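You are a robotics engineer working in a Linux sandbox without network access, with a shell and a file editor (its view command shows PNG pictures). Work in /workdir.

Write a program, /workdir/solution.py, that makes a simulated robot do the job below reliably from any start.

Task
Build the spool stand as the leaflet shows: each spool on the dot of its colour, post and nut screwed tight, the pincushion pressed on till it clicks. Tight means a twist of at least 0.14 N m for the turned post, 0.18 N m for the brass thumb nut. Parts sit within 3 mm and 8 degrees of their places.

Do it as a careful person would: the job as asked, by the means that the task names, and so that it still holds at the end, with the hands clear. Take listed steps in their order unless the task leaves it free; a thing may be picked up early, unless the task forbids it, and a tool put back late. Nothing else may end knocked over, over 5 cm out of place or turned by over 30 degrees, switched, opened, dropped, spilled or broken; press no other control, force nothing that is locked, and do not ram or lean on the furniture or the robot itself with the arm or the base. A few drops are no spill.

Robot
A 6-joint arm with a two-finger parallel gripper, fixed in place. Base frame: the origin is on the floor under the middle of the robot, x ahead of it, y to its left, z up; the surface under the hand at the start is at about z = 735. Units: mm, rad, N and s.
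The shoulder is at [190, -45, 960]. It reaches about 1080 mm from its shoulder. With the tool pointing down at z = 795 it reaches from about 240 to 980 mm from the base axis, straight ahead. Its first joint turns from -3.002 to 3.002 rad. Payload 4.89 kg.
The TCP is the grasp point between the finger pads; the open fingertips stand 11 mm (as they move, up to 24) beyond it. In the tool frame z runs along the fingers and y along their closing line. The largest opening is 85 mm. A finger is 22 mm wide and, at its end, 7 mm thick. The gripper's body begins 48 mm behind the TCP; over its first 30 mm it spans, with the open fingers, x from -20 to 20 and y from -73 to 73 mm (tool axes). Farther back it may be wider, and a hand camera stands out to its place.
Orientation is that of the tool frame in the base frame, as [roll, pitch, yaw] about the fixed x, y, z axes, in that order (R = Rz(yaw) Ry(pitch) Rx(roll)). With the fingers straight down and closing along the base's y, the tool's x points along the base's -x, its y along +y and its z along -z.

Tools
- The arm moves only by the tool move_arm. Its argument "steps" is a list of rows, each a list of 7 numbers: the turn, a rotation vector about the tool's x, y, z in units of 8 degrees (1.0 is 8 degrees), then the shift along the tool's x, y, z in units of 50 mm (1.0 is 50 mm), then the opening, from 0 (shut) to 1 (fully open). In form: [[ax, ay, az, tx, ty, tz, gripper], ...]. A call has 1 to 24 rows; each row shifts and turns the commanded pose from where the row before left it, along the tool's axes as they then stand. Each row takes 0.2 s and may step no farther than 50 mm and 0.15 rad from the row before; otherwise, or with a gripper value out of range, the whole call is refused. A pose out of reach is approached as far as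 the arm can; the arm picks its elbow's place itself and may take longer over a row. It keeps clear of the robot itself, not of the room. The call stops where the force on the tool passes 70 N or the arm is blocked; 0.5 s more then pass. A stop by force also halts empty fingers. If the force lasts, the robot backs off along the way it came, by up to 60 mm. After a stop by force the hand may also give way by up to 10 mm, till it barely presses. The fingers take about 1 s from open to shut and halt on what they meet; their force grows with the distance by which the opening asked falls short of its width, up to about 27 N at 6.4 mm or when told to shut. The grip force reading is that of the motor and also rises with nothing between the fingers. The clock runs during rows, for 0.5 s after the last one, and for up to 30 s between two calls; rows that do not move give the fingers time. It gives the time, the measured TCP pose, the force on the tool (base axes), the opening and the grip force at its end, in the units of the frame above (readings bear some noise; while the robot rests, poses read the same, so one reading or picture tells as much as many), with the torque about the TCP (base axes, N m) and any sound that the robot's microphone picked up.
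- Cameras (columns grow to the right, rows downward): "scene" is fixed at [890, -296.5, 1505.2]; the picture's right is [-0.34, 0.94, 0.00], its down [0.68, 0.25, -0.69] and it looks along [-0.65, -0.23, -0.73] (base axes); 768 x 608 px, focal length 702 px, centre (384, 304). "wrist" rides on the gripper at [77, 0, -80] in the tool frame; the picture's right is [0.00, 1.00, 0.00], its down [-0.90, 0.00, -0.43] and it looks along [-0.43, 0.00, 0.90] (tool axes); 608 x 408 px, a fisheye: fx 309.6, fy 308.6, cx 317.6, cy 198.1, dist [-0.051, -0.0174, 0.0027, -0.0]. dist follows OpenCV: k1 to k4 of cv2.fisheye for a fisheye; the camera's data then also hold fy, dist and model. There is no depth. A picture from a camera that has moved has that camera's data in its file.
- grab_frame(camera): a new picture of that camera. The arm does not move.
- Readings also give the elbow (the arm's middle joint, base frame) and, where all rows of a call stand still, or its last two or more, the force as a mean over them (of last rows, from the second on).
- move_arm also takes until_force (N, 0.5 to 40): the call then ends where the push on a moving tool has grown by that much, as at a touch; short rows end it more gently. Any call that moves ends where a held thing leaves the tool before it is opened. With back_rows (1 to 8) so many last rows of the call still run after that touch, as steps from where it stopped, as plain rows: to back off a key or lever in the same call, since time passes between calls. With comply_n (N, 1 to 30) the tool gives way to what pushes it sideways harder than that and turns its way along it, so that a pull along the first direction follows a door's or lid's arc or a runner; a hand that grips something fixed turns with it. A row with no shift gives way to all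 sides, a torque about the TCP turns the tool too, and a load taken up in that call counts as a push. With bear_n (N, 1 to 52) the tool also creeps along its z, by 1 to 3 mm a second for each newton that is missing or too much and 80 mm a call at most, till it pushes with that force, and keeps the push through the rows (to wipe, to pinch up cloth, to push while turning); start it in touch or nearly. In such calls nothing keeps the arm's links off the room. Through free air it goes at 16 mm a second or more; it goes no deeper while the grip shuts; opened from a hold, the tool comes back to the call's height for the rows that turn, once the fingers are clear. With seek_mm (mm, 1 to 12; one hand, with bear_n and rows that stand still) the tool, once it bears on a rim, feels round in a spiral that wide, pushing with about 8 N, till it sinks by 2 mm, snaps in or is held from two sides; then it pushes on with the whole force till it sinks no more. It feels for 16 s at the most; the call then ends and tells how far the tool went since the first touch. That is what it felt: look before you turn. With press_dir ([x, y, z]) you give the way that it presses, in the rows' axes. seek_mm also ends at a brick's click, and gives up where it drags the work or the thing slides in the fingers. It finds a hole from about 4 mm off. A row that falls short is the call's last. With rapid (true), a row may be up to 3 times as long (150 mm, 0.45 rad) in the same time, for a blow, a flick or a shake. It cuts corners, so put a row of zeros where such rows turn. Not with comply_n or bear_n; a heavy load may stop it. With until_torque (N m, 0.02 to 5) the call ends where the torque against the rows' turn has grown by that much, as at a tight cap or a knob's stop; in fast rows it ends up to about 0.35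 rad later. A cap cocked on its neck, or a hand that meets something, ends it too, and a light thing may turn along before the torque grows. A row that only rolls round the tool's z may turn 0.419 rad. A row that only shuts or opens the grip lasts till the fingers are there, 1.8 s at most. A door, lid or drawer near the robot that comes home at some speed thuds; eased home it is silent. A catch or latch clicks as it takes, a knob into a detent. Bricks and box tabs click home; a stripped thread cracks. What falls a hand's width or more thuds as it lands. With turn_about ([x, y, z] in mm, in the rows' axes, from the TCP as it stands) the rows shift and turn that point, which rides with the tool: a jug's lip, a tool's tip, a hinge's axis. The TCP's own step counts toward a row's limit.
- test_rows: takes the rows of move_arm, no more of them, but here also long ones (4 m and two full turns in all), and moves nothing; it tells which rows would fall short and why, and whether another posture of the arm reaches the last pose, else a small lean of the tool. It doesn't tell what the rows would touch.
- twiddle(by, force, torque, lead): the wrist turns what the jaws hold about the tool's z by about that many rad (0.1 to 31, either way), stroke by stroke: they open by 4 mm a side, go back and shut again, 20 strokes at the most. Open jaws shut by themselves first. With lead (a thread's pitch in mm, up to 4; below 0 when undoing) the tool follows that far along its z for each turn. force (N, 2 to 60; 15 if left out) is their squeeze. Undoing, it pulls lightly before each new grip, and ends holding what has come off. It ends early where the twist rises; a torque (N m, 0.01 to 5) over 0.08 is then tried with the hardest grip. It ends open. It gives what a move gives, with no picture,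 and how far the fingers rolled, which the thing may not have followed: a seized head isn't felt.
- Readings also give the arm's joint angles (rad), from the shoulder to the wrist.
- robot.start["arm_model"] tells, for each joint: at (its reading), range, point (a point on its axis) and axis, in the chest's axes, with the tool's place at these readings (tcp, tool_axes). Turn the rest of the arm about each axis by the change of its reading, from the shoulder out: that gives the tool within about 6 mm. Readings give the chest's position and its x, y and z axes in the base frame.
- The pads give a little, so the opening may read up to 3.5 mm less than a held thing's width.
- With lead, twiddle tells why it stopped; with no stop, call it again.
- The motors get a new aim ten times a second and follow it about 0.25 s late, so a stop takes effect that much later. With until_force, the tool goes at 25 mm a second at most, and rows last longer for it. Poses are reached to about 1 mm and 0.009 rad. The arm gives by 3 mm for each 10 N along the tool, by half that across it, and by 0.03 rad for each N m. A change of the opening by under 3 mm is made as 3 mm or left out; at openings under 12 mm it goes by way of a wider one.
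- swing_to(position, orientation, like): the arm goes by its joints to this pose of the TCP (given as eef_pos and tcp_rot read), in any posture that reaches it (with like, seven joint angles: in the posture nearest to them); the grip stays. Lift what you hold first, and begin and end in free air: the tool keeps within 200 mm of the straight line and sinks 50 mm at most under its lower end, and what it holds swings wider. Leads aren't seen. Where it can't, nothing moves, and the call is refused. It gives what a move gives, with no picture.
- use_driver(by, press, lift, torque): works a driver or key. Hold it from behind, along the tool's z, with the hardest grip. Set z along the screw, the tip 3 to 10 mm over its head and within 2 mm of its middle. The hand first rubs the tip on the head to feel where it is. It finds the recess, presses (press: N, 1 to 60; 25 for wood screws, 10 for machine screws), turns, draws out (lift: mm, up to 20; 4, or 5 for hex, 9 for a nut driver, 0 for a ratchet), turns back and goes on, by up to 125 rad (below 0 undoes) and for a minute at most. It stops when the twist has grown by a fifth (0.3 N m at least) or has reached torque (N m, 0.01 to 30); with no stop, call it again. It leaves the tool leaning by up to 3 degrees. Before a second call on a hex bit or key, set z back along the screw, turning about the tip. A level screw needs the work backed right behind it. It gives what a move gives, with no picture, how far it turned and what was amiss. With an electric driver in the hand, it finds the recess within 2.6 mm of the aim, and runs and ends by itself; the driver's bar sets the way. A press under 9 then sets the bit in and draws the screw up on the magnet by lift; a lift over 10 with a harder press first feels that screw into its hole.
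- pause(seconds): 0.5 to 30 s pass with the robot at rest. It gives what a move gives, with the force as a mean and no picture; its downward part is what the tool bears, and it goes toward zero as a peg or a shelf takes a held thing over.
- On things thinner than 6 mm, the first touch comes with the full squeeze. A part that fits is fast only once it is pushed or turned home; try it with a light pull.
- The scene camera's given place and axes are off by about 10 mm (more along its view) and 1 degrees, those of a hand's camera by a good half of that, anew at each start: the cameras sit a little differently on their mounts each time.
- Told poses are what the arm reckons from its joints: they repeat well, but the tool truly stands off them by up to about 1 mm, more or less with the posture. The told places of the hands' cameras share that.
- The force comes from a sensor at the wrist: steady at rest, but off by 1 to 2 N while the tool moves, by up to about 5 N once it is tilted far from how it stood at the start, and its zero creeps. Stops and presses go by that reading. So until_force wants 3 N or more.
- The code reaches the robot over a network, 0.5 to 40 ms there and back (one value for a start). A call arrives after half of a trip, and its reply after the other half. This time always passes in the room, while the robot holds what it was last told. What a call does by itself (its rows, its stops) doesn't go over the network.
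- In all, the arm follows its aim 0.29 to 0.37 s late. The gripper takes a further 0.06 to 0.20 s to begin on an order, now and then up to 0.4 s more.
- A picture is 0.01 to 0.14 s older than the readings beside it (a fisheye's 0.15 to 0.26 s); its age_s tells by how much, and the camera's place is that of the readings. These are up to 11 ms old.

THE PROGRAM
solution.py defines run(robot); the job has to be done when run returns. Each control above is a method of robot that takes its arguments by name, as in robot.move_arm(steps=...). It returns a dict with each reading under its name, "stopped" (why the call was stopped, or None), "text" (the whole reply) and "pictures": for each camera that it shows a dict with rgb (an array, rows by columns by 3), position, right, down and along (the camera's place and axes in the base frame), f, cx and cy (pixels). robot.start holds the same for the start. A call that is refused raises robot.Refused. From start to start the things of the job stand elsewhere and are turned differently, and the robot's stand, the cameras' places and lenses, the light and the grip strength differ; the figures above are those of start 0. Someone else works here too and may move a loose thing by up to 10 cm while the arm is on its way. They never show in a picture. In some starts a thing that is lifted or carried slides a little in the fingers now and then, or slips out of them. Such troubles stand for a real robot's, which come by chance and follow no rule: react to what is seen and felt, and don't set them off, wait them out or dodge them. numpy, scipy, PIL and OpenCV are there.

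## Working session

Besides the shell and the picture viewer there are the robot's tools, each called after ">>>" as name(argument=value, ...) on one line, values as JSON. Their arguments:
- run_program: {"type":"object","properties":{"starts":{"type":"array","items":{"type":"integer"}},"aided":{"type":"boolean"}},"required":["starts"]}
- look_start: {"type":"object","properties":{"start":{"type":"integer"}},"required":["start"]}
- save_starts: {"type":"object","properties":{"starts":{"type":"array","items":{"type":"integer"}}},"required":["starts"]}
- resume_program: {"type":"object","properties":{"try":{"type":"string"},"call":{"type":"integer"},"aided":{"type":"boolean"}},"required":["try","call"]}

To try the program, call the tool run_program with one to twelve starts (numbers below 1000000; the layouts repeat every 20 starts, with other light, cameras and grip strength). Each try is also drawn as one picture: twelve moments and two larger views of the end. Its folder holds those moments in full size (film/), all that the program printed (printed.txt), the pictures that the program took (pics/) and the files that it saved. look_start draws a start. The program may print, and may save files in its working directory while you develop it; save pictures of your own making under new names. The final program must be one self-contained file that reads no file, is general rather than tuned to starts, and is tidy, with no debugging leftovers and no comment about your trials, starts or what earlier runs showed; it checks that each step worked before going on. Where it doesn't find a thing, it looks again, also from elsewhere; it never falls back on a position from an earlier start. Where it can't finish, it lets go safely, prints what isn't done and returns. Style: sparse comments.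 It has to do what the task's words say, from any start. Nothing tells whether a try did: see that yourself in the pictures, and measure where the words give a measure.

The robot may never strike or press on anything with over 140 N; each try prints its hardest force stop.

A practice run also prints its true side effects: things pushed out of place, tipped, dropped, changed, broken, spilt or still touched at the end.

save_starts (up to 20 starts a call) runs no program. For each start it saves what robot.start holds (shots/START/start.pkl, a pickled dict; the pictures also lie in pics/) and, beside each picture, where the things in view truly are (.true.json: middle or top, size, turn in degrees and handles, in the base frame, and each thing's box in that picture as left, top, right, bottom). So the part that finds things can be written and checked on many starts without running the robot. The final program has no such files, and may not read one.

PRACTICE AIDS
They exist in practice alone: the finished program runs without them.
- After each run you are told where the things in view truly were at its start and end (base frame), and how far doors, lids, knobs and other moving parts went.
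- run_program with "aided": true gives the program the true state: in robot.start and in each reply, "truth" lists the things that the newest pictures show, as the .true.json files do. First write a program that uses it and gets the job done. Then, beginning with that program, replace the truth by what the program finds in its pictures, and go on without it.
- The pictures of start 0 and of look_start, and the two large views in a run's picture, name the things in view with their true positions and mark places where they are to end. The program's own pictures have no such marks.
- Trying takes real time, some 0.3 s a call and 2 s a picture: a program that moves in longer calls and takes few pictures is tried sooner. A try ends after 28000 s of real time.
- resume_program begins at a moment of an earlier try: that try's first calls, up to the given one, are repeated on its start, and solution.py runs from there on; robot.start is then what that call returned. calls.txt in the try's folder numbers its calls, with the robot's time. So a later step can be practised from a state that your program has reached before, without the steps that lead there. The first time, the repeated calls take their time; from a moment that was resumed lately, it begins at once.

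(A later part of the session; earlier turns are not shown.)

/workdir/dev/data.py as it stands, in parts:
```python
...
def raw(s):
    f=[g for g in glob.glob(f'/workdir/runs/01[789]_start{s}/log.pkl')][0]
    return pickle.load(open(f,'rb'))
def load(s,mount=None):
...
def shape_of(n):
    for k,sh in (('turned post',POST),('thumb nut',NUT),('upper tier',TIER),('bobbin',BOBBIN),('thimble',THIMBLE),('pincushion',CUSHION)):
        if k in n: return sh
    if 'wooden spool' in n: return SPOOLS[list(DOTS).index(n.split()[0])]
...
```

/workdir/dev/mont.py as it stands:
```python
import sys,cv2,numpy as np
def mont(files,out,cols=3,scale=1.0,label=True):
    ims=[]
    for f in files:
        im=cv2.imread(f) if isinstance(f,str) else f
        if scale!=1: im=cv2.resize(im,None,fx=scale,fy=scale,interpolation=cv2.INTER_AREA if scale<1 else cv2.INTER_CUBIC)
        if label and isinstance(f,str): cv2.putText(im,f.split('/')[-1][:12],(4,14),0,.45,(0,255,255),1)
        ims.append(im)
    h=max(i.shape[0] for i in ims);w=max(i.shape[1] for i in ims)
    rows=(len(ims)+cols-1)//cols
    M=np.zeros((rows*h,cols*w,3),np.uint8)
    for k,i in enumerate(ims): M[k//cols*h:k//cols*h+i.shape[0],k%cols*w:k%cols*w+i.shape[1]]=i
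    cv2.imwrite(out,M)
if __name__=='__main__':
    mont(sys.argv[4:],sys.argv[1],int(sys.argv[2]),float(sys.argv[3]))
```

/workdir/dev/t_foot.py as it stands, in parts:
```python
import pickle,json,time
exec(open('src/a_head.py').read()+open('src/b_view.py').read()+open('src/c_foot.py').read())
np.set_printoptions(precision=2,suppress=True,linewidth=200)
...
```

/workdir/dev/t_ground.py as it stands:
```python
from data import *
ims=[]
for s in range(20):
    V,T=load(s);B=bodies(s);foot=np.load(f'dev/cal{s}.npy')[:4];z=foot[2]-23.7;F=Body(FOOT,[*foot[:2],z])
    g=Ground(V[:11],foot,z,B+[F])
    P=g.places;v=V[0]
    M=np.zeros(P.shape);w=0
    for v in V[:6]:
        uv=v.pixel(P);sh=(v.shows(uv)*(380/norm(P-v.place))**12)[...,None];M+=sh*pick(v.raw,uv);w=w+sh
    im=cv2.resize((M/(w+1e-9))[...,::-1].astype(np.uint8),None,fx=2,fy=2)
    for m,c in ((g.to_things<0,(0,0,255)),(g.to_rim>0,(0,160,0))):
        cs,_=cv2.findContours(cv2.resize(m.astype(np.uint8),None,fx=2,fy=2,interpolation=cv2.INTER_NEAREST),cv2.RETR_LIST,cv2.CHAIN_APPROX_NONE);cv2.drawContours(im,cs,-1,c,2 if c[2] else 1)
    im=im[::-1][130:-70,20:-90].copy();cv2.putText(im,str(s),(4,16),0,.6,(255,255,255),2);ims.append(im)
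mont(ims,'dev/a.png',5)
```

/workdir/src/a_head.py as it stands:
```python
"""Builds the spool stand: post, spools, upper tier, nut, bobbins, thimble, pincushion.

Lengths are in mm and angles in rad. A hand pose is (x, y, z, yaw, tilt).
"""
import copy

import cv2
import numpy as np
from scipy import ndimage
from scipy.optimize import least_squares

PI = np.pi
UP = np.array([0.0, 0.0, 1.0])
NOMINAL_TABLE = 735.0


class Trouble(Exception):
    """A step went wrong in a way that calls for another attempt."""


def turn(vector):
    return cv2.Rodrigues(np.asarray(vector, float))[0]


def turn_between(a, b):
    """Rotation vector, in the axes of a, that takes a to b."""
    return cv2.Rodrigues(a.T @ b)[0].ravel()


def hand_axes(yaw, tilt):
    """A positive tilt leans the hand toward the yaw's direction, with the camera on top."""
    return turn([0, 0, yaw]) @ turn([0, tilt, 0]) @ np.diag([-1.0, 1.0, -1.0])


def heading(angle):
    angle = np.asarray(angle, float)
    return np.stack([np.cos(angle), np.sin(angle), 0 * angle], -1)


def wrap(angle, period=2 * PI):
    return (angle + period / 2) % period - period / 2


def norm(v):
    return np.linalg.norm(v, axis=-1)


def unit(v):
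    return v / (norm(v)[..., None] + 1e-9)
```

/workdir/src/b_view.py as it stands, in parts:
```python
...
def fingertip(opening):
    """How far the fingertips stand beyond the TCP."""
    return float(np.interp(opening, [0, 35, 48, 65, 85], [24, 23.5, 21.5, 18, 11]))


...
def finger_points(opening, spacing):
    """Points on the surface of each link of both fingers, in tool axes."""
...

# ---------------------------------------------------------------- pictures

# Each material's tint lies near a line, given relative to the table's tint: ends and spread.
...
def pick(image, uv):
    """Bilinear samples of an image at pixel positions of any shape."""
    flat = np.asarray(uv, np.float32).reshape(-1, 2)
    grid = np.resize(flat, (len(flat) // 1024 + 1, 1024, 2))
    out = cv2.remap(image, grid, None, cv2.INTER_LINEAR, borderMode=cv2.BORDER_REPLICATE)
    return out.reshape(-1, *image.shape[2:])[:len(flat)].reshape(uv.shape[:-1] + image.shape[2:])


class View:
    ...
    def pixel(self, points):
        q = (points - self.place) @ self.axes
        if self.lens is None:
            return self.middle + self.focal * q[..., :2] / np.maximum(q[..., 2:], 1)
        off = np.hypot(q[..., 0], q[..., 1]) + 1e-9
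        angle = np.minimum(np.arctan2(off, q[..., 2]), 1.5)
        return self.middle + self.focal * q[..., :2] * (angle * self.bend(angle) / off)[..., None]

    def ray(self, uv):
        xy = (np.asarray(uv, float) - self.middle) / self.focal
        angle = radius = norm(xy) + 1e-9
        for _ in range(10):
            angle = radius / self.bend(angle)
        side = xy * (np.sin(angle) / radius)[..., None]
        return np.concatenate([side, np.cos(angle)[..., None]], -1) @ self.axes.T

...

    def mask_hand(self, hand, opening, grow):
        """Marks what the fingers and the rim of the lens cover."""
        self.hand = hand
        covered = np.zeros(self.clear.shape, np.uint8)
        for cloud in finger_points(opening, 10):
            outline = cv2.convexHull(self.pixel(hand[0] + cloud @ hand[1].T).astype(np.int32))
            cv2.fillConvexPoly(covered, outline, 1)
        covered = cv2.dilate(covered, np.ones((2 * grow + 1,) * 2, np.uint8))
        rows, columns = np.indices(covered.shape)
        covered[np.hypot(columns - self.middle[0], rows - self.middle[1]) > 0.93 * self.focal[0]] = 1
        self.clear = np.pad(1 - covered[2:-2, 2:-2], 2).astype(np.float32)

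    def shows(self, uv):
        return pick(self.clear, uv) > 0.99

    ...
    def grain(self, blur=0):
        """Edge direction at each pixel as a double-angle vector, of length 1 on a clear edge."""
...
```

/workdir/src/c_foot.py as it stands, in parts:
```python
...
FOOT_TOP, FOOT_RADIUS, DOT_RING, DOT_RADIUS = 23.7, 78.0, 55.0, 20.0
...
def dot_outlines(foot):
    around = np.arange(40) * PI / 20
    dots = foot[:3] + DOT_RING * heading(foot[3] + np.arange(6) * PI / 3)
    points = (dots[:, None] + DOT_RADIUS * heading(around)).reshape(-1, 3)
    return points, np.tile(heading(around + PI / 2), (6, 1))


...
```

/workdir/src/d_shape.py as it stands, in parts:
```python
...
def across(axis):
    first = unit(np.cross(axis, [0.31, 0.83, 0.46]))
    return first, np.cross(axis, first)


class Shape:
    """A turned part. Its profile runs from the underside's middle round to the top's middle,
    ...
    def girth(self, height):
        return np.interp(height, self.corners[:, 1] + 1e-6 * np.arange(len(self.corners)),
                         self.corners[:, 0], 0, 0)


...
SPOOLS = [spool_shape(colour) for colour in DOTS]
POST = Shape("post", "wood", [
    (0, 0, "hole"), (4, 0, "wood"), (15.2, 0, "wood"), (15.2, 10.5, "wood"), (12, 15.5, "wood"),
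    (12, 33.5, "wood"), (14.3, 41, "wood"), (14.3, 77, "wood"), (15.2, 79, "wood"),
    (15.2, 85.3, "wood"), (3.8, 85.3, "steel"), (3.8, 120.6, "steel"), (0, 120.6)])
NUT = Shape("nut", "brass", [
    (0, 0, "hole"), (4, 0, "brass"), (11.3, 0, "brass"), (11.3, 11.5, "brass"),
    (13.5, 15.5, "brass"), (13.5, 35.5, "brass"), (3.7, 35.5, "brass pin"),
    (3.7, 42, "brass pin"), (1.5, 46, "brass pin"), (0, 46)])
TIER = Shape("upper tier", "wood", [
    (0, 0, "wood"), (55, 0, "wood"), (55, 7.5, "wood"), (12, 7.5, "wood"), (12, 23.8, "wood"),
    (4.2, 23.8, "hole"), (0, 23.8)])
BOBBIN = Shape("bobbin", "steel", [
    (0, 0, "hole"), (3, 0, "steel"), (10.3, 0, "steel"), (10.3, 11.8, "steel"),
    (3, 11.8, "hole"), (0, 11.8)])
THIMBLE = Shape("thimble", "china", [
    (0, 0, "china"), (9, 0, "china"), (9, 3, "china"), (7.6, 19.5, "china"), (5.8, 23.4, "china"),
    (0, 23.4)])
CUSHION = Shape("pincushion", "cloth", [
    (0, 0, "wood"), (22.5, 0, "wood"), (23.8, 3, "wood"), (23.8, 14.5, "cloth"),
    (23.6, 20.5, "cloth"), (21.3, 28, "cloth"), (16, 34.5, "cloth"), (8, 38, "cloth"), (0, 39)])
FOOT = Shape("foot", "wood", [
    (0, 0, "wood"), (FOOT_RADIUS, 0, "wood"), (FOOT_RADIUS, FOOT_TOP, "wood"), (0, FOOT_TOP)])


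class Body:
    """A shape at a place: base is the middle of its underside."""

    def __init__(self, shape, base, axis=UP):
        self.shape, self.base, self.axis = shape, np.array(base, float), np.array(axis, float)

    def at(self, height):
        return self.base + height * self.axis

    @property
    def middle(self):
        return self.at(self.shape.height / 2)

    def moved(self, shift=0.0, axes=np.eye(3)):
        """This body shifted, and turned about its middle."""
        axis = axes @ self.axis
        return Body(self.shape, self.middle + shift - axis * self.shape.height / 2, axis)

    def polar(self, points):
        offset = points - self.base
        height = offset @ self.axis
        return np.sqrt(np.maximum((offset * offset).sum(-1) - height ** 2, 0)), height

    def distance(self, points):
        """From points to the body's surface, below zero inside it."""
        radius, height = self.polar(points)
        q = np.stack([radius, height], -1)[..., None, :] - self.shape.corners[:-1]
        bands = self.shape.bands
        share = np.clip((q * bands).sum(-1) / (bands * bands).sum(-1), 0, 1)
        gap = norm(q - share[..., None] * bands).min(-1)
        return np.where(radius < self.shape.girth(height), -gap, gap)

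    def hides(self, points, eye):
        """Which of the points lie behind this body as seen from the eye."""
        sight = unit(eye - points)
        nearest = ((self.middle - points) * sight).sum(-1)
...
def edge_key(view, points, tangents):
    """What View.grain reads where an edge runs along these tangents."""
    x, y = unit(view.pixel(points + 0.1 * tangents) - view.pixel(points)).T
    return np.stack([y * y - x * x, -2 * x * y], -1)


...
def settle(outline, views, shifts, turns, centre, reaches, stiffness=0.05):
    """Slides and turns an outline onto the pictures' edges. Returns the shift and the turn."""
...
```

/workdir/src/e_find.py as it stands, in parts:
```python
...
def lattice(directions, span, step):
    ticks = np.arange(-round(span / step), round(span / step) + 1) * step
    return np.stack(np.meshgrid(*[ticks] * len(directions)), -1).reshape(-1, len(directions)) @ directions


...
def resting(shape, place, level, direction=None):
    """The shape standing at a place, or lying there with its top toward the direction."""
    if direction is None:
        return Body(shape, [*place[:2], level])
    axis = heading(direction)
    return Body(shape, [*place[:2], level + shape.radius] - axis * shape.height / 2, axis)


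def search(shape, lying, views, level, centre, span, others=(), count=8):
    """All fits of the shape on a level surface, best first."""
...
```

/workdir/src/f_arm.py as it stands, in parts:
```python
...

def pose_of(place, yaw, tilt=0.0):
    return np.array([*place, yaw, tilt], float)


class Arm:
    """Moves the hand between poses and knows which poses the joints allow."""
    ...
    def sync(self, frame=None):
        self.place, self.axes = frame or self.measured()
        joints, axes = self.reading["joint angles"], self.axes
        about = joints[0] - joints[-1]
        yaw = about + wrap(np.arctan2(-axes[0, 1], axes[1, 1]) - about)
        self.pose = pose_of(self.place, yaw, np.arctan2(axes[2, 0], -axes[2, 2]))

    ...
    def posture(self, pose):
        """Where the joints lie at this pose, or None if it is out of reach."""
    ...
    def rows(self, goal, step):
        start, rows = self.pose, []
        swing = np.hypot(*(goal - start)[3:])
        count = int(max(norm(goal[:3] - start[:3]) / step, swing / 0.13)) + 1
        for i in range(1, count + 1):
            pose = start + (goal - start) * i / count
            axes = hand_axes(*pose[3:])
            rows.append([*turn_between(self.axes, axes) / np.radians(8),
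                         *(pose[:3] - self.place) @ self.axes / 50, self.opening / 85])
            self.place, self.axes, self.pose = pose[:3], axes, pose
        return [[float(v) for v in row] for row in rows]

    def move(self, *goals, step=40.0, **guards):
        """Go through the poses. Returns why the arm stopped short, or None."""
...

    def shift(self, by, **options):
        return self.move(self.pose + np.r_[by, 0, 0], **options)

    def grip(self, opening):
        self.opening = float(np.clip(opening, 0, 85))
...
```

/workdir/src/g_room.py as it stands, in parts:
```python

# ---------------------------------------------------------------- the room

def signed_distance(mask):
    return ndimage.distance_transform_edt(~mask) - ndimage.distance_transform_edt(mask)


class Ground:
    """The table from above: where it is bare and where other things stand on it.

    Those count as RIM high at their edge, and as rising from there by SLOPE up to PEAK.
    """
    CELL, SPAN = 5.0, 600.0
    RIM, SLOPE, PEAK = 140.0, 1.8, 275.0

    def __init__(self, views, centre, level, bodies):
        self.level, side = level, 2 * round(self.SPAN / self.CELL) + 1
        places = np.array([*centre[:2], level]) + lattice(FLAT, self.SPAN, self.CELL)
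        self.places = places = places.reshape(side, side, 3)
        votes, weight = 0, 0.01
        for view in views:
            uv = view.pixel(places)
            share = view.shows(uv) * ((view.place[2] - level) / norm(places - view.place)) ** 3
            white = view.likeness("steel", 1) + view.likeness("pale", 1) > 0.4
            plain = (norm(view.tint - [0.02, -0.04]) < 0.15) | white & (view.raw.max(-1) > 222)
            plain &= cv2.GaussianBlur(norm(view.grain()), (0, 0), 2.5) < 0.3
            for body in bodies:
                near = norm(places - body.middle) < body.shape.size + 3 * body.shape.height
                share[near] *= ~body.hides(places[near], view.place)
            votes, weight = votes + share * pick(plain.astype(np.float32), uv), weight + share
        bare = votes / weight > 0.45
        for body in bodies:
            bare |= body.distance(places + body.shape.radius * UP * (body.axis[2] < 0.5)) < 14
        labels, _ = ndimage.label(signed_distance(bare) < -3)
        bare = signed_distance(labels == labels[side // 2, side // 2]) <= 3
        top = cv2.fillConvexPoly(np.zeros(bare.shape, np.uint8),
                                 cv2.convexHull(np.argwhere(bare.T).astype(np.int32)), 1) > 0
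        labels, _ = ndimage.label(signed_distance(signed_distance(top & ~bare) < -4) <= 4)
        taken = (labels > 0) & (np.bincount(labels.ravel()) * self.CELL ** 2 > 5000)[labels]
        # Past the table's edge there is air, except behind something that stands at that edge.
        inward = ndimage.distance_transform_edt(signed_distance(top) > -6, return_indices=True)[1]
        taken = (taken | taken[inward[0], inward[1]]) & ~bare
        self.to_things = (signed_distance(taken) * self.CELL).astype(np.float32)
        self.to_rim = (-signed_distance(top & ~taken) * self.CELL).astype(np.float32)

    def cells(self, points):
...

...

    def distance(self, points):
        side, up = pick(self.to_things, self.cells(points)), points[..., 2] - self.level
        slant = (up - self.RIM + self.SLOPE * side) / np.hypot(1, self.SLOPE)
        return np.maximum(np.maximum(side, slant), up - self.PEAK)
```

```bash
cd /workdir && python3 - <<'E'
s=open('src/a_head.py').read()
s=s.replace("import copy\n","import copy\nfrom functools import lru_cache\n")
open('src/a_head.py','w').write(s)
s=open('src/b_view.py').read()
s=s.replace('''# ---------------------------------------------------------------- pictures
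''','''@lru_cache
def hand_balls(opening):
    """Balls (x, y, z, radius) in tool axes that cover the fingers, gripper and camera."""
    fingers = np.concatenate(finger_points(opening, 6))
    return np.r_[np.c_[fingers, np.zeros(len(fingers))],
                 [(0, -20, -68, 20), (0, 20, -68, 20), (0, 0, -115, 40), (0, 0, -150, 40),
                  (0, 0, -195, 45), (0, 0, -240, 45), (80, 0, -86, 30), (45, 0, -115, 30)]]


# ---------------------------------------------------------------- pictures
''')
a=s.index("    def ray(self");b=s.index("    def mask_hand")
s=s[:a]+s[b:]
s=s.replace('''    def mask_hand(self, hand, opening, grow):
        """Marks what the fingers and the rim of the lens cover."""
        self.hand = hand
''','''    def mask_hand(self, hand, opening, grow):
        """Marks what the fingers and the rim of the lens cover."""
        self.hand, self.opening = hand, opening
''')
s=s.replace('''    def shows(self, uv):''','''    def unmasked(self):
        view = copy.copy(self)
        view.clear = np.ones_like(self.clear)
        return view

    def shows(self, uv):''')
open('src/b_view.py','w').write(s)
s=open('src/d_shape.py').read()
s=s.replace('''FOOT = Shape("foot", "wood", [
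    (0, 0, "wood"), (FOOT_RADIUS, 0, "wood"), (FOOT_RADIUS, FOOT_TOP, "wood"), (0, FOOT_TOP)])
''','''

@lru_cache
def cylinder(radius, height):
    return Shape("cylinder", "wood", [
        (0, 0, "wood"), (radius, 0, "wood"), (radius, height, "wood"), (0, height)])
''')
s=s.replace('''    def moved(self, shift=0.0, axes=np.eye(3)):''','''    @property
    def lying(self):
        return self.axis[2] < 0.5

    def within(self, place, axes):
        """This body in the given frame's coordinates."""
        return Body(self.shape, (self.base - place) @ axes, self.axis @ axes)

    def carried(self, place, axes):
        return Body(self.shape, place + axes @ self.base, axes @ self.axis)

    def balls(self):
        """Balls of no size on the body's rims."""
        angle = np.arange(12)[:, None] * PI / 6
        out = np.c_[np.cos(angle), np.sin(angle)] @ across(self.axis)
        points = np.concatenate([self.at(h) + r * out for r, h in self.shape.corners[1:-1]])
        return np.c_[points, np.zeros(len(points))]

    def moved(self, shift=0.0, axes=np.eye(3)):''')
open('src/d_shape.py','w').write(s)
s=open('src/g_room.py').read()
s=s.replace("(body.axis[2] < 0.5)","body.lying")
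open('src/g_ground.py','w').write(s.replace("- the room","- the table"))
import os;os.remove('src/g_room.py')
E
cat > src/h_stand.py <<'E'

# ---------------------------------------------------------------- the stand

TIER_RING, TIER_SEAT, FIFTH = 41.75, 85.5, 2 * PI / 5


def pin_direction(base, views, about, span, pins=range(5), others=()):
    """Where the tier's first pin points, by the lack of blue in brass: (contrast, direction)."""
    angles = about + np.linspace(-span, span, 2 * int(span / 0.004) + 1)
    feet = base + TIER_RING * heading(angles[:, None] + FIFTH * np.array(pins))
    points = (feet[:, :, None] + np.linspace(10, 20, 6)[:, None] * UP).reshape(len(angles), -1, 3)
    total, count = 0, 2
    for view in views:
        scale, yellow = view.focal[0] / norm(view.place - base), -view.tint[..., 1]
        ridge = (cv2.GaussianBlur(yellow, (0, 0), 0.6 * scale)
                 - cv2.GaussianBlur(yellow, (0, 0), 3 * scale))
        uv = view.pixel(points)
        shown = view.shows(uv)
        for other in others:
            for row in (0, -1):
                shown &= ~other.hides(points[row], view.place)
        total, count = total + (pick(ridge, uv) * shown).sum(1), count + shown.sum(1)
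    contrast = total / count
    return contrast.max(), angles[contrast.argmax()]


class Slot:
    """A part's place on a pin. Heights count from the foot's top: of the pin's tip, and of the
    part's underside where it first rests and where it ends."""

    def __init__(self, shape, ring, angle, tip, seat, rest=None):
        self.shape, self.ring, self.angle = shape, ring, angle
        self.tip, self.seat, self.rest = tip, seat, rest or seat
        self.upper = seat > TIER_SEAT
        self.height, self.done = None, False

    @property
    def filled(self):
        return self.height is not None


class Stand:
    """The foot and what has been built on it; twist is the tier's turn from the red dot."""

    def __init__(self, foot):
        self.centre, self.red, self.twist = np.array(foot[:3]), foot[3], 0.0
        self.tier = Slot(TIER, 0, 0, 120.8, TIER_SEAT)
        self.slots = [
            Slot(POST, 0, 0, 10.8, 0, rest=5.3),
            *(Slot(shape, DOT_RING, k * PI / 3, 32.3, 0.2) for k, shape in enumerate(SPOOLS)),
            self.tier,
            Slot(NUT, 0, 0, 120.8, 109.3, rest=117),
            *(Slot(BOBBIN if k < 4 else THIMBLE, TIER_RING, k * FIFTH, 110.5, 93.3)
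              for k in range(5)),
            Slot(CUSHION, 0, 0, 155.3, 145.3, rest=149)]

    def direction(self, slot):
        return self.red + slot.angle + self.twist * slot.upper

    def point(self, slot, height):
        return self.centre + slot.ring * heading(self.direction(slot)) + height * UP

    def body(self, slot):
        return Body(slot.shape, self.point(slot, slot.height))

    def bodies(self):
        foot = Body(cylinder(FOOT_RADIUS, FOOT_TOP), self.centre - FOOT_TOP * UP)
        return [foot] + [self.body(slot) for slot in self.slots if slot.filled]

    def bare_pins(self):
        return [Body(cylinder(4, slot.tip - slot.seat), self.point(slot, slot.seat))
                for slot in self.slots
                if not slot.filled and (slot.ring or slot.shape is POST)
                and (self.tier.filled or not slot.upper)]

    def landmarks(self, view, others):
        """The edges of the uppermost level that this picture can show."""
        if self.tier.filled:
            points, tangents = self.body(self.tier).outline(view.place, 1.5)
        else:
            points, tangents = dot_outlines(np.r_[self.centre, self.red])
        keep = view.shows(view.pixel(points))
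        for body in [*self.bodies(), *others]:
            keep &= ~body.hides(points, view.place)
        return points[keep], tangents[keep]

    def sight(self, view, others=()):
        """Corrects the stand's place by a picture. False if it is not where it was."""
        points, tangents = self.landmarks(view, others)
        if len(points) < 40:
            return True

        def outline(_, shift, axes):
            return self.centre + shift + (points - self.centre) @ axes.T, tangents @ axes.T

        shift, axes = settle(outline, [view], np.eye(3), [] if self.tier.filled else [UP],
                             self.centre, (9, 6, 4, 3, 2, 1.5))
        points, tangents = outline(view, shift, axes)
        self.match = (pick(view.grain(), view.pixel(points))
                      * edge_key(view, points, tangents)).sum(1).mean()
        if self.match < 0.3 or abs(shift[2]) > 4:
            return False
        self.centre, self.red = self.centre + shift, self.red + np.arctan2(axes[1, 0], axes[0, 0])
        if self.tier.filled:
            self.sight_pins(view, 0.06, others)
        return True

    def sight_pins(self, view, span, others=()):
        pins = [round(slot.angle / FIFTH) for slot in self.slots
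                if slot.ring == TIER_RING and not slot.filled]
        if pins:
            contrast, direction = pin_direction(self.point(self.tier, TIER_SEAT), [view],
                                                self.red + self.twist, span, pins,
                                                [*self.bodies(), *others])
            if contrast > 0.2:
                self.twist = direction - self.red
E
cat > src/i_room.py <<'E'

# ---------------------------------------------------------------- planning

YAWS = np.arange(-17, 9) * PI / 12
# Where a standing part is gripped: at which height, and how far the fingertips reach past it.
GRIPS = {POST: (75, 12), NUT: (24, 12), TIER: (17, 6.5), BOBBIN: (7, 5), THIMBLE: (14, 8),
         CUSHION: (10, 7.5), **dict.fromkeys(SPOOLS, (28, 11.5))}
LYING_GRIPS = {POST: 55, NUT: 23, BOBBIN: 6, THIMBLE: 11, **dict.fromkeys(SPOOLS, 22)}


def grip_width(shape):
    return 2 * float(shape.girth(GRIPS[shape][0]))


def upright_tilt(held):
    """The hand's tilt at which the held part stands upright."""
    return np.arctan2(held.axis[0], -held.axis[2])


def pose_holding(held, base, yaw, tilt):
    return pose_of(base - hand_axes(yaw, tilt) @ held.base, yaw, tilt)


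def kept_above(pose, level, opening):
    """The pose, raised if the fingers would touch a surface at this level."""
    fingers = np.concatenate(finger_points(opening, 50)[:2])
    lowest = pose[2] + (fingers @ hand_axes(*pose[3:])[2]).min()
    return pose + [0, 0, max(level + 2 - lowest, 0), 0, 0]


class Room:
    """What stands on the table, and which hand poses keep clear of it."""

    def __init__(self, arm, stand, views):
        self.arm, self.stand = arm, stand
        self.level = stand.centre[2] - FOOT_TOP
        self.loose, self.refuted = [], []
        self.take_stock(views, stand.centre, 440, dict.fromkeys(s.shape for s in stand.slots))
        self.ground = Ground(views, stand.centre, self.level, self.bodies())

    def bodies(self, without=None):
        return self.stand.bodies() + [body for body in self.loose if body is not without]

    def obstacles(self, without=None):
        pins = [Body(cylinder(TIER_RING + 2, 25), body.base) for body in self.loose
                if body.shape is TIER and body is not without]
        return self.bodies(without) + self.stand.bare_pins() + pins

    def missing(self, shape):
        return (sum(slot.shape is shape and not slot.filled for slot in self.stand.slots)
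                - sum(body.shape is shape for body in self.loose))

    def plausible(self, body):
        return (all(other.distance(body.middle) > 5 for other in self.bodies())
                and not any(other.shape is body.shape and other.lying == body.lying
                            and norm(other.middle - body.middle) < 5 for other in self.refuted))

    def take_stock(self, views, centre, span, shapes, level=None, least=0.17):
        """Adds the parts of these shapes that the pictures show to the loose ones."""
        for shape in sorted(shapes, key=lambda shape: -shape.size):
            fits = []
            for lying in (True, False) if shape in (POST, NUT) else (False, True):
                sure = sum(score > 0.33 and self.plausible(body) for score, body in fits)
                if sure < self.missing(shape) and (shape in LYING_GRIPS or not lying):
                    fits += search(shape, lying, views, level or self.level, centre, span,
                                   self.bodies())
            for score, body in sorted(fits, key=lambda fit: -fit[0]):
                if score > least and self.missing(shape) > 0 and self.plausible(body):
                    self.loose.append(body)

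    def gaps(self, pose, opening, obstacles, held=None):
        """How far the arm stays from the table, the things that belong there, and each obstacle."""
        balls = hand_balls(round(opening))
        if held:
            balls = np.r_[balls, held.balls()]
        points, radii = pose[:3] + balls[:, :3] @ hand_axes(*pose[3:]).T, balls[:, 3]
        pivots = self.arm.posture(pose)
        if pivots is not None:
            links = np.linspace(pivots[2:-1], pivots[3:], 6).reshape(-1, 3)
            points, radii = np.r_[points, links], np.r_[radii, np.full(len(links), 58)]
        gaps = [(points[:, 2] - radii).min() - self.level,
                (self.ground.distance(points) - radii).min()]
        for body in obstacles:
            near = norm(points - body.middle) - radii < body.shape.size + 30
            if near.any():
                gaps.append((body.distance(points[near]) - radii[near]).min())
        return np.array(gaps)

    def crowding(self, pose, opening, obstacles, rise=50):
        """A cost for coming straight down to this pose: 0 with room all round."""
        raised = pose + [0, 0, rise, 0, 0]
        if self.arm.posture(pose) is None or self.arm.posture(raised) is None:
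            return np.inf
        gaps = np.r_[self.gaps(pose, opening, obstacles), self.gaps(raised, opening, obstacles)[2:]]
        return ((np.maximum(10 - gaps[1:], 0) ** 2).sum()
                + 100 * np.clip(1.5 - gaps, 0, None).sum())

    def level_under(self, body):
        return body.middle[2] - body.shape.radius if body.lying else body.base[2]

    def grasps(self, body):
        """Ways to take the part: (penalty, yaw, tilt, height of the grip, bite)."""
        shape = body.shape
        if not body.lying:
            return [(100 * abs(tilt), yaw, tilt, *GRIPS[shape])
                    for yaw in YAWS for tilt in (0, 0.3, -0.3)]
        height, toward = LYING_GRIPS[shape], np.arctan2(body.axis[1], body.axis[0])
        ends = (0, 1) if shape is BOBBIN or shape in SPOOLS else (0,)
        # Taken at a slant, a lying part can be stood up; taken otherwise it is only moved.
        slant = PI / 4 if shape in (POST, NUT) else 1.0
        heights = (height, 35, 18, 72) if shape is POST else (height,)
        return ([(0, toward + k * PI, slant, height, 6.5) for k in range(-3, 3) if k % 2 in ends]
                + [(150 + 50 * abs(tilt) + abs(h - height), toward + k * PI, tilt, h, 8)
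                   for k in range(-2, 3) for tilt in (0, 0.4, -0.4) for h in heights])

    def best_grasp(self, body):
        """The cheapest way to take the part: (cost, pose, opening)."""
        obstacles, width = self.obstacles(body), grip_width(body.shape)
        best = (np.inf, None, None)
        for penalty, yaw, tilt, height, bite in sorted(self.grasps(body)):
            penalty += 2 * abs(yaw - self.arm.pose[3])
            place = body.at(height) - hand_axes(yaw, tilt)[:, 2] * (fingertip(width) - bite)
            pose = kept_above(pose_of(place, yaw, tilt), self.level_under(body), width)
            for spare in (16, 9):
                cost = penalty + 6 * (16 - spare)
                if cost < best[0]:
                    cost += self.crowding(pose, width + spare, obstacles)
                if cost < best[0]:
                    best = (cost, pose, width + spare)
        return best

    def best_placing(self, slot, held, yaws):
        """The yaw for putting the part on: clear of the rest, with the camera on the outside."""
        obstacles, inward = self.obstacles(), self.stand.direction(slot) + PI

        def cost(yaw):
            pose = pose_holding(held, self.stand.point(slot, slot.rest), yaw, upright_tilt(held))
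            view = 30 * (1 - np.cos(yaw - inward)) if slot.ring else 3 * abs(yaw + 1.2)
            return view + self.crowding(pose, grip_width(slot.shape) + 10, obstacles, 70)

        return min((cost(yaw), yaw) for yaw in yaws)

    def free_place(self, held, tilt):
        """A pose for putting the held part down on bare table, where it is easy to take again."""
        shape, obstacles = held.shape, self.obstacles()
        spots = self.stand.centre - FOOT_TOP * UP + lattice(FLAT, 320, 20)
        space = np.min([self.ground.room(spots) - 25]
                       + [body.distance(spots + 10 * UP) for body in obstacles], 0)
        worth = np.minimum(space, shape.size + 45) - 0.04 * norm(spots - self.arm.place)
        best = (np.inf, None)
        for _ in range(6):
            spot, lack = spots[worth.argmax()], -3 * worth.max()
            worth[norm(spots - spot) < 50] = -np.inf
            for yaw in YAWS[::2]:
                axis = hand_axes(yaw, tilt) @ held.axis
                body = resting(shape, spot, self.level,
                               np.arctan2(axis[1], axis[0]) if abs(axis[2]) < 0.5 else None)
                base = body.base if axis[2] > -0.5 else body.at(shape.height)
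                pose = kept_above(pose_holding(held, base, yaw, tilt), self.level, self.arm.width)
                cost = (lack + 3 * abs(yaw - self.arm.pose[3])
                        + self.crowding(pose, self.arm.width + 14, obstacles))
                if cost < best[0] and body.lying:
                    cost += self.best_grasp(body)[0]
                if cost < best[0]:
                    best = (cost, pose, body)
        if best[1] is None:
            raise Trouble("there is no free place on the table")
        return best[1:]

    def route(self, goal, opening, held):
        """Poses from above the hand to above the goal, high enough to pass over everything."""
        start, obstacles = self.arm.pose, self.obstacles()
        change = goal - start
        count = int(max(norm(change[:2]) / 30, np.hypot(*change[3:]) / 0.125)) + 2
        path = np.linspace(start, goal, count)
        for pose in path:
            while (self.gaps(pose, opening, obstacles, held).min() < 20
                   and pose[2] < self.level + 360):
                pose[2] += 10
        steps = np.abs(np.arange(count)[:, None] - np.arange(count))
        heights = (path[:, 2] - 25 * np.maximum(steps - 1, 0)).max(1)
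        path[:, 2] = np.minimum(np.maximum.accumulate(heights),
                                np.maximum.accumulate(heights[::-1])[::-1])
        return path
E
cat > dev/t_plan.py <<'E'
from data import *
class R: pass
def mkroom(s):
    r=R();r.start=pickle.load(open(f'shots/{s}/start.pkl','rb'));arm=Arm(r)
    V,T=load(s);foot=np.load(f'dev/cal{s}.npy')[:4];room=Room.__new__(Room);room.arm=arm;room.stand=Stand(foot);room.level=foot[2]-FOOT_TOP
    room.loose=bodies(s);room.refuted=[];room.ground=Ground(V[:11],foot,room.level,room.bodies());return room
if __name__=='__main__':
  for s in map(int,sys.argv[1:]):
    room=mkroom(s);t0=time.time();out=[]
    for slot in room.stand.slots:
        b=[b for b in room.loose if b.shape is slot.shape][0]
        c,p,o=room.best_grasp(b)
        if p is None: out.append(f'{slot.shape.name} NONE')
        else:
            g=room.gaps(p,o,room.obstacles(b))
            room.loose.remove(b);held=b.within(p[:3],hand_axes(*p[3:]))
            c2,y=room.best_placing(slot,held,YAWS) if abs(upright_tilt(held))<.9 else (-1,0)
            if c>45 or c2>(100 if slot.ring==TIER_RING else 40): out.append(f'{slot.shape.name[:6]} c{c:.0f} t{p[4]:.1f} g{g[1]:.0f}/{g[2:].min() if len(g)>2 else 99:.0f} p{c2:.0f}')
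        slot.height=slot.seat
    print(s,f'{time.time()-t0:.0f}s','; '.join(out))
E
ls shots | head -30 | tr '\n' ' '; (python3 dev/t_plan.py 0 1 2 3 4 5 6 7 8 9 > /tmp/p1 2>&1 &  python3 dev/t_plan.py 10 11 12 13 14 15 16 17 18 19 >/tmp/p2 2>&1; wait); cat /tmp/p1 /tmp/p2
```

```text
0 1 10 11 12 13 14 15 16 17 18 19 2 3 4 5 6 7 8 9 0 3s post c280 t0.4 g2/21 p-1
1 3s nut c161 t0.0 g7/99 p-1
2 3s post c153 t0.0 g38/26 p-1; nut c152 t0.0 g62/99 p-1
3 3s post c2456 t-0.4 g-15/28 p-1; nut c172 t0.4 g61/14 p-1
4 3s 
5 3s post c198 t-0.4 g11/21 p-1; nut c6533 t0.0 g-39/99 p-1
6 3s post c151 t0.0 g92/99 p-1
7 4s post c153 t0.0 g56/99 p-1; pincus c560 t-0.3 g-2/99 p0
8 3s post c210 t-0.4 g19/16 p-1; nut c153 t0.0 g66/22 p-1
9 3s post c3979 t0.8 g-26/66 p0; nut c150 t0.0 g93/22 p-1
10 3s post c154 t0.0 g11/99 p-1; thimbl c66 t-0.3 g5/99 p43
11 4s post c176 t-0.4 g10/26 p-1; nut c151 t0.0 g39/99 p-1
12 3s nut c2730 t-0.4 g-17/19 p-1
13 3s post c171 t0.4 g13/99 p-1; nut c3902 t0.8 g-25/99 p0
14 3s 
15 3s post c3465 t0.0 g-21/99 p-1; nut c154 t0.0 g22/99 p-1
16 3s nut c150 t0.0 g93/99 p-1
17 3s nut c3600 t0.4 g-22/99 p-1
18 3s post c153 t0.0 g37/24 p-1; nut c182 t0.0 g5/10 p-1
19 3s post c174 t0.0 g8/99 p-1; nut c2198 t0.4 g-13/99 p-1
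```

```bash
cd /workdir && python3 - <<'E'
exec(open('dev/t_plan.py').read().replace("__name__=='__main__'","0").replace("from data import *","exec(open('dev/data.py').read())"))
for s in (3,5):
    log,T=raw(s)
    for t in T:
        if shape_of(t['name']) is None: print(s,{k:v for k,v in t.items() if k not in('box',)})
for s,sh in ((3,POST),(5,NUT),(9,POST),(12,NUT),(13,NUT),(15,POST),(17,NUT),(19,NUT)):
    room=mkroom(s);b=[b for b in room.loose if b.shape is sh][0];c,p,o=room.best_grasp(b)
    balls=hand_balls(round(o));P=p[:3]+balls[:,:3]@hand_axes(*p[3:]).T;d=room.ground.distance(P)-balls[:,3]
    pv=room.arm.posture(p)
    print(s,p,'side',pick(room.ground.to_things,room.ground.cells(b.middle)),'fing',d[:-8].min().round(),d[-8:].round(),(room.ground.distance(pv[2:])-58).round(),(pv[2:]-p[:3]).round().tolist())
E
```

```text
3 {'name': 'grooved post', 'centre': [-65.0, -620.0, 806.0], 'size': [18.0, 18.0, 126.0], 'yaw': -90.0, 'tilt': 0, 'foot_top_z': [743.0, 869.0]}
3 {'name': 'spool stand leaflet', 'centre': [298.0, -781.0, 868.0], 'size': [420.0, 193.0, 265.0], 'yaw': 177.0, 'tilt': 0, 'foot_top_z': [735.0, 1000.0]}
3 {'name': 'stand foot', 'centre': [300.0, -485.0, 763.0], 'size': [156.0, 156.0, 56.0], 'yaw': 180.0, 'tilt': 0, 'foot_top_z': [735.0, 791.0]}
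3 {'name': 'grooved post', 'centre': [-65.0, -520.0, 806.0], 'size': [18.0, 18.0, 126.0], 'yaw': 0.0, 'tilt': 0, 'foot_top_z': [743.0, 869.0]}
3 {'name': 'grooved post', 'centre': [-65.0, -470.0, 806.0], 'size': [18.0, 18.0, 126.0], 'yaw': 180.0, 'tilt': 0, 'foot_top_z': [743.0, 869.0]}
5 {'name': 'grooved post', 'centre': [85.0, -570.0, 806.0], 'size': [18.0, 18.0, 126.0], 'yaw': 180.0, 'tilt': 0, 'foot_top_z': [743.0, 869.0]}
5 {'name': 'grooved post', 'centre': [85.0, -720.0, 806.0], 'size': [18.0, 18.0, 126.0], 'yaw': -90.0, 'tilt': 0, 'foot_top_z': [743.0, 869.0]}
5 {'name': 'spool stand leaflet', 'centre': [379.0, -918.0, 868.0], 'size': [420.0, 193.0, 265.0], 'yaw': 177.0, 'tilt': 0, 'foot_top_z': [735.0, 1000.0]}
5 {'name': 'stand foot', 'centre': [450.0, -585.0, 763.0], 'size': [156.0, 156.0, 56.0], 'yaw': 180.0, 'tilt': 0, 'foot_top_z': [735.0, 791.0]}
3 [ 186.39 -632.5   763.68   -0.49   -0.4 ] side 30.5219 fing -15.0 [15. 52. 19. 30. 53. 84. 63. 51.] [323.  15. 125.   7.] [[-159.0, 378.0, 535.0], [-193.0, 162.0, 209.0], [-68.0, 143.0, 209.0], [-49.0, 26.0, 131.0]]
5 [ 196.   -744.    764.71   -1.52    0.  ] side 60.15625 fing 17.0 [40. 41. 20. 32. 49. 71. 43. 45.] [288. -39.  71.  10.] [[-128.0, 419.0, 469.0], [-127.0, 100.0, 242.0], [-0.0, 100.0, 242.0], [0.0, 0.0, 142.0]]
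9 [ 196.64 -720.56  761.37    1.25    0.79] side 31.995289 fing -20.0 [46.  8. 18. 25. 37. 62.  0. 18.] [274. -26.  49.   5.] [[-96.0, 387.0, 459.0], [-80.0, 223.0, 104.0], [47.0, 236.0, 104.0], [32.0, 95.0, 100.0]]
12 [ 445.95 -676.6   763.14    0.1    -0.4 ] side 47.89067 fing -17.0 [13. 50. 13. 21. 36. 55. 26. 24.] [264.  69. 128.  -1.] [[-307.0, 357.0, 465.0], [-240.0, 60.0, 218.0], [-116.0, 88.0, 218.0], [-55.0, -5.0, 131.0]]
13 [  41.59 -465.    761.12   -0.29    0.79] side 28.744703 fing -25.0 [  5.  36.  23.  44.  68. 108.  -4.  10.] [367.  54. 133.  21.] [[31.0, 224.0, 549.0], [34.0, 44.0, 201.0], [161.0, 47.0, 201.0], [95.0, -28.0, 101.0]]
15 [   3.67 -845.93  766.21   -1.94    0.  ] side 81.05672 fing -0.0 [59. 29. 28. 40. 56. 78. 55. 52.] [232. -21.  67.  18.] [[-20.0, 479.0, 395.0], [-101.0, 127.0, 243.0], [23.0, 99.0, 243.0], [0.0, 2.0, 143.0]]
17 [  91.13 -795.79  762.91   -1.88    0.4 ] side 80.26524 fing -4.0 [64. 28. 20. 21. 32. 47. 66. 46.] [174.  21.  92.   0.] [[-84.0, 400.0, 342.0], [-141.0, 21.0, 261.0], [-15.0, 2.0, 261.0], [-17.0, -52.0, 131.0]]
19 [  33.03 -720.8   762.94   -0.13    0.4 ] side 34.01249 fing 4.0 [40. 30. 22. 19. 26. 38. -9. 11.] [267. -13.  99.  -1.] [[4.0, 400.0, 475.0], [-24.0, 99.0, 225.0], [103.0, 87.0, 225.0], [55.0, -7.0, 131.0]]
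```

View /workdir/start0/pics/000_scene.png

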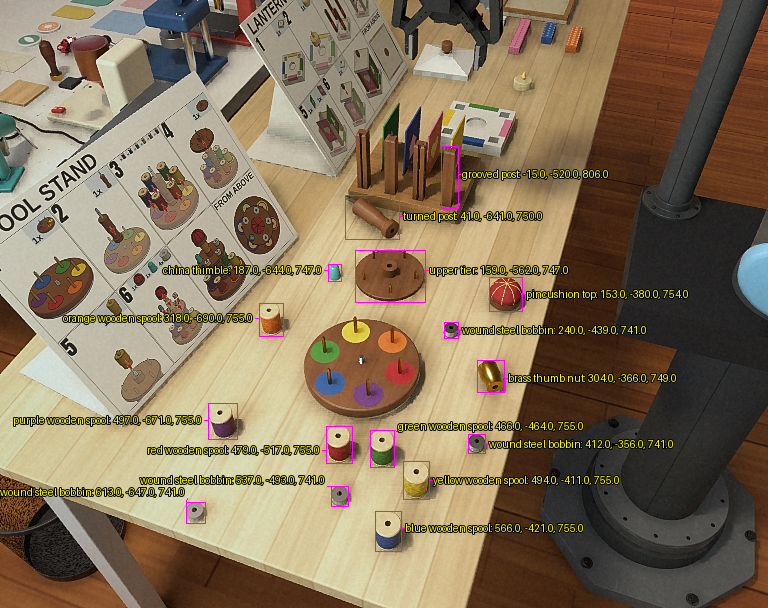

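```bash
cd /workdir && python3 - <<'E'
s=open('src/g_ground.py').read()
s=s.replace('''    Those count as RIM high at their edge, and as rising from there by SLOPE up to PEAK.
''','''    Pale things are leaflets, which rise from their edge by SLOPE up to PEAK. Anything else
    counts as at least BLOCK high.
''').replace("RIM, SLOPE, PEAK = 140.0, 1.8, 275.0","SLOPE, PEAK, BLOCK = 1.8, 275.0, 145.0")
s=s.replace("votes, weight = 0, 0.01","votes, pale, weight = 0, 0, 0.01")
s=s.replace("        bare = votes / weight > 0.45\n","            pale = pale + share * pick(white.astype(np.float32), uv)\n        bare = votes / weight > 0.45\n")
s=s.replace("        self.to_things =","""        blocks = taken & (ndimage.gaussian_filter(taken * (pale / weight - 0.3), 8) < 0)
        self.to_blocks = (signed_distance(blocks) * self.CELL).astype(np.float32)
        self.to_things =""")
a=s.index("    def distance(self")
s=s[:a]+'''    def distance(self, points):
        cells, up = self.cells(points), points[..., 2] - self.level
        side = pick(self.to_things, cells)
        slant = (up - 20 + self.SLOPE * side) / np.hypot(1, self.SLOPE)
        return np.minimum(np.maximum(np.maximum(side, slant), up - self.PEAK),
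                          np.maximum(pick(self.to_blocks, cells), up - self.BLOCK))
'''
open('src/g_ground.py','w').write(s)
t=open('dev/t_ground.py').read().replace("F=Body(FOOT,","F=Body(cylinder(78,23.7),").replace("(g.to_rim>0,(0,160,0))","(g.to_blocks<-5,(255,0,0))").replace("mont(ims,","mont([cv2.resize(i,None,fx=.7,fy=.7,interpolation=cv2.INTER_AREA) for i in ims],")
open('dev/t_ground.py','w').write(t)
E
(python3 dev/t_plan.py 0 1 2 3 4 5 6 7 8 9 > /tmp/p1 2>&1 &  python3 dev/t_plan.py 10 11 12 13 14 15 16 17 18 19 >/tmp/p2 2>&1; wait); cat /tmp/p1 /tmp/p2; python3 dev/t_ground.py
```

```text
0 3s post c280 t0.4 g2/21 p-1
1 3s nut c152 t0.0 g31/99 p-1
2 3s post c153 t0.0 g70/26 p-1; nut c152 t0.0 g69/99 p-1
3 3s post c273 t-0.4 g5/28 p-1; nut c172 t0.4 g61/14 p-1
4 3s 
5 3s post c198 t-0.4 g14/21 p-1; nut c153 t0.0 g17/99 p-1
6 3s post c151 t0.0 g74/99 p-1
7 3s post c153 t0.0 g76/99 p-1
8 3s post c153 t0.0 g54/68 p-1; nut c153 t0.0 g70/22 p-1
9 3s post c1651 t-0.4 g-9/99 p-1; nut c150 t0.0 g69/22 p-1
10 3s post c154 t0.0 g52/99 p-1
11 3s nut c151 t0.0 g69/99 p-1
12 3s nut c154 t0.0 g8/17 p-1
13 3s post c151 t0.0 g29/99 p-1; nut c3902 t0.8 g-25/99 p0
14 3s 
15 3s post c152 t0.0 g20/99 p-1; nut c154 t0.0 g56/99 p-1
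16 3s nut c150 t0.0 g93/99 p-1
17 3s nut c153 t0.0 g29/99 p-1
18 3s post c153 t0.0 g70/24 p-1; nut c154 t0.0 g36/10 p-1
19 3s nut c207 t-0.4 g4/99 p-1
```

View /workdir/dev/a.png

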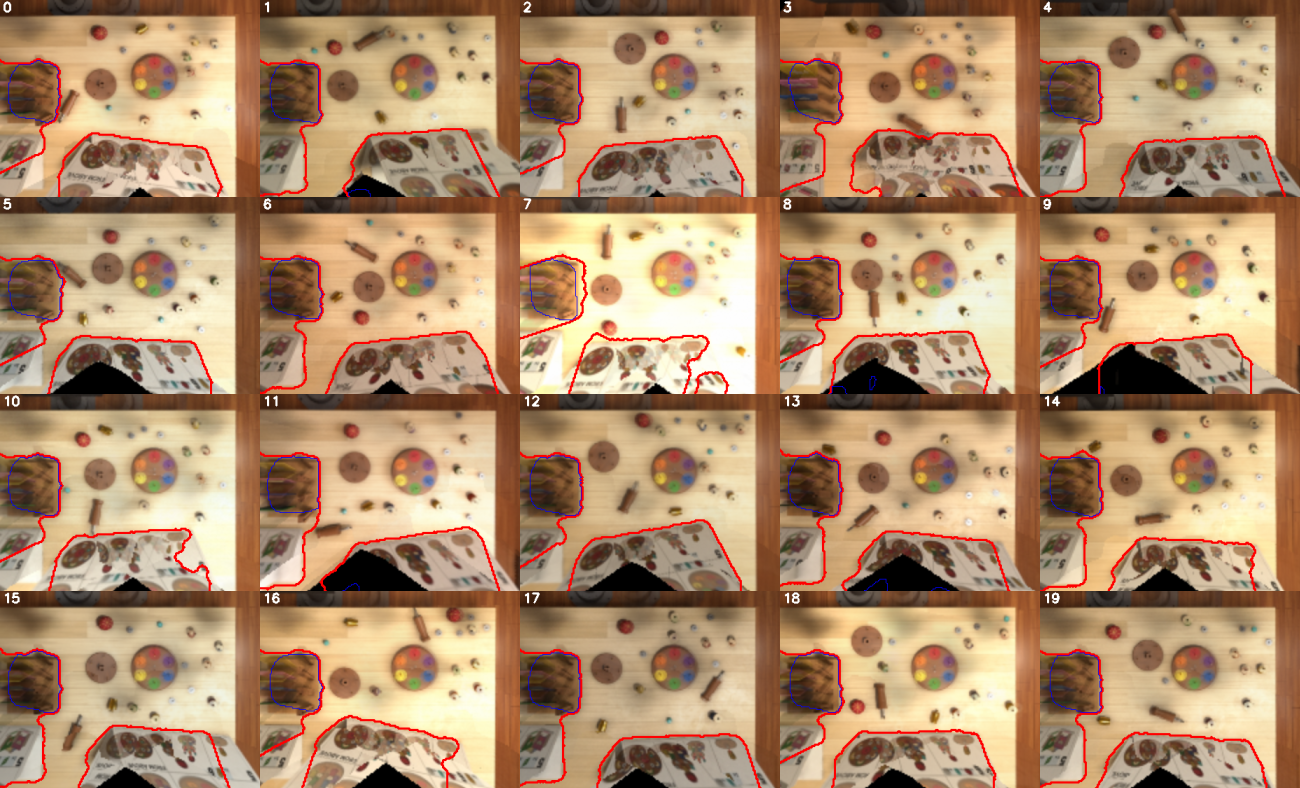

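```bash
cd /workdir && python3 - <<'E'
s=open('src/a_head.py').read()
s=s.replace("(x, y, z, yaw, tilt)","(x, y, z, yaw, tilt, roll)")
s=s.replace("def hand_axes(yaw, tilt):","def hand_axes(yaw, tilt, roll=0.0):").replace("return turn([0, 0, yaw]) @ turn([0, tilt, 0]) @ np.diag([-1.0, 1.0, -1.0])","return turn([0, 0, yaw]) @ turn([roll, 0, 0]) @ turn([0, tilt, 0]) @ np.diag([-1.0, 1.0, -1.0])")
open('src/a_head.py','w').write(s)
s=open('src/f_arm.py').read()
s=s.replace('''def pose_of(place, yaw, tilt=0.0):
    return np.array([*place, yaw, tilt], float)
''','''def pose_of(place, yaw, tilt=0.0, roll=0.0):
    return np.array([*place, yaw, tilt, roll], float)


def raised(pose, height):
    return pose + [0, 0, height, 0, 0, 0]
''')
s=s.replace("np.arctan2(axes[2, 0], -axes[2, 2]))","np.arctan2(axes[2, 0], -axes[2, 2]),\n                            np.arcsin(axes[2, 1]))")
s=s.replace("swing = np.hypot(*(goal - start)[3:])","swing = norm((goal - start)[3:])")
s=s.replace('''    def shift(self, by, **options):
        return self.move(self.pose + np.r_[by, 0, 0], **options)

''','')
open('src/f_arm.py','w').write(s)
s=open('src/i_room.py').read()
a=s.index("def kept_above");b=s.index("class Room")
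s=s[:a]+'''def kept_above(pose, level, *openings):
    """The pose, raised if the fingers would touch a surface at this level."""
    fingers = np.concatenate([cloud for opening in openings for cloud in finger_points(opening, 50)])
    return raised(pose, max(level + 2 - pose[2] - (fingers @ hand_axes(*pose[3:])[2]).min(), 0))


'''+s[b:]
s=s.replace('''        raised = pose + [0, 0, rise, 0, 0]
        if self.arm.posture(pose) is None or self.arm.posture(raised) is None:''','''        above = raised(pose, rise)
        if self.arm.posture(pose) is None or self.arm.posture(above) is None:''').replace("self.gaps(raised, opening","self.gaps(above, opening")
a=s.index("    def grasps(self");b=s.index("    def best_placing")
s=s[:a]+'''    def grasps(self, body):
        """Ways to take the part: (penalty, (yaw, tilt, roll), height of the grip, bite)."""
        shape = body.shape
        if not body.lying:
            return [(100 * abs(tilt), (yaw, tilt, 0), *GRIPS[shape])
                    for yaw in YAWS for tilt in (0, 0.3, -0.3)]
        height, toward = LYING_GRIPS[shape], np.arctan2(body.axis[1], body.axis[0])
        ends = (0, 1) if shape is BOBBIN or shape in SPOOLS else (0,)
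        # Taken at a slant, a lying part can be stood up; taken otherwise it is only moved.
        slant = PI / 4 if shape in (POST, NUT) else 1.0
        heights = (height, 35, 72, 20) if shape is POST else (height,)
        leans = (0, 0), (0.4, 0), (-0.4, 0), (0.8, 0), (0, 0.33), (0, -0.33)
        return ([(0, (toward + k * PI, slant, 0), height, 6.5) for k in range(-3, 3) if k % 2 in ends]
                + [(150 + 50 * abs(tilt) + 150 * abs(roll) + 2 * abs(h - height),
                    (toward + k * PI, tilt, roll), h, 8)
                   for k in range(-2, 3) for tilt, roll in leans for h in heights])

    def best_grasp(self, body):
        """The cheapest way to take the part: (cost, pose, opening)."""
        obstacles, width = self.obstacles(body), grip_width(body.shape)
        best = (np.inf, None, None)
        for penalty, angles, height, bite in sorted(self.grasps(body)):
            place = body.at(height) - hand_axes(*angles)[:, 2] * (fingertip(width) - bite)
            for spare in (16, 9):
                cost = penalty + 2 * abs(angles[0] - self.arm.pose[3]) + 6 * (16 - spare)
                if cost < best[0]:
                    pose = kept_above(pose_of(place, *angles), self.level_under(body),
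                                      width, width + spare)
                    cost += self.crowding(pose, width + spare, obstacles)
                if cost < best[0]:
                    best = (cost, pose, width + spare)
        return best

'''+s[b:]
s=s.replace("np.hypot(*change[3:])","norm(change[3:])")
open('src/i_room.py','w').write(s)
t=open('dev/t_plan.py').read().replace("t{p[4]:.1f}","t{p[4]:.1f} r{p[5]:.1f}")
open('dev/t_plan.py','w').write(t)
E
python3 dev/t_plan.py 0 3 5 9 13 19
```

```text
0 3s post c262 t0.8 r0.0 g12/9 p-1
3 3s post c288 t0.0 r-0.3 g6/69 p-1; nut c172 t0.4 r0.0 g61/14 p-1
5 3s post c218 t-0.4 r0.0 g14/21 p-1; nut c153 t0.0 r0.0 g17/99 p-1
9 4s post c1362 t0.0 r0.3 g-6/99 p-1; nut c150 t0.0 r0.0 g69/22 p-1
13 3s post c151 t0.0 r0.0 g29/99 p-1; nut c1852 t0.0 r-0.3 g-10/99 p-1
19 3s nut c206 t0.8 r0.0 g6/99 p-1
```

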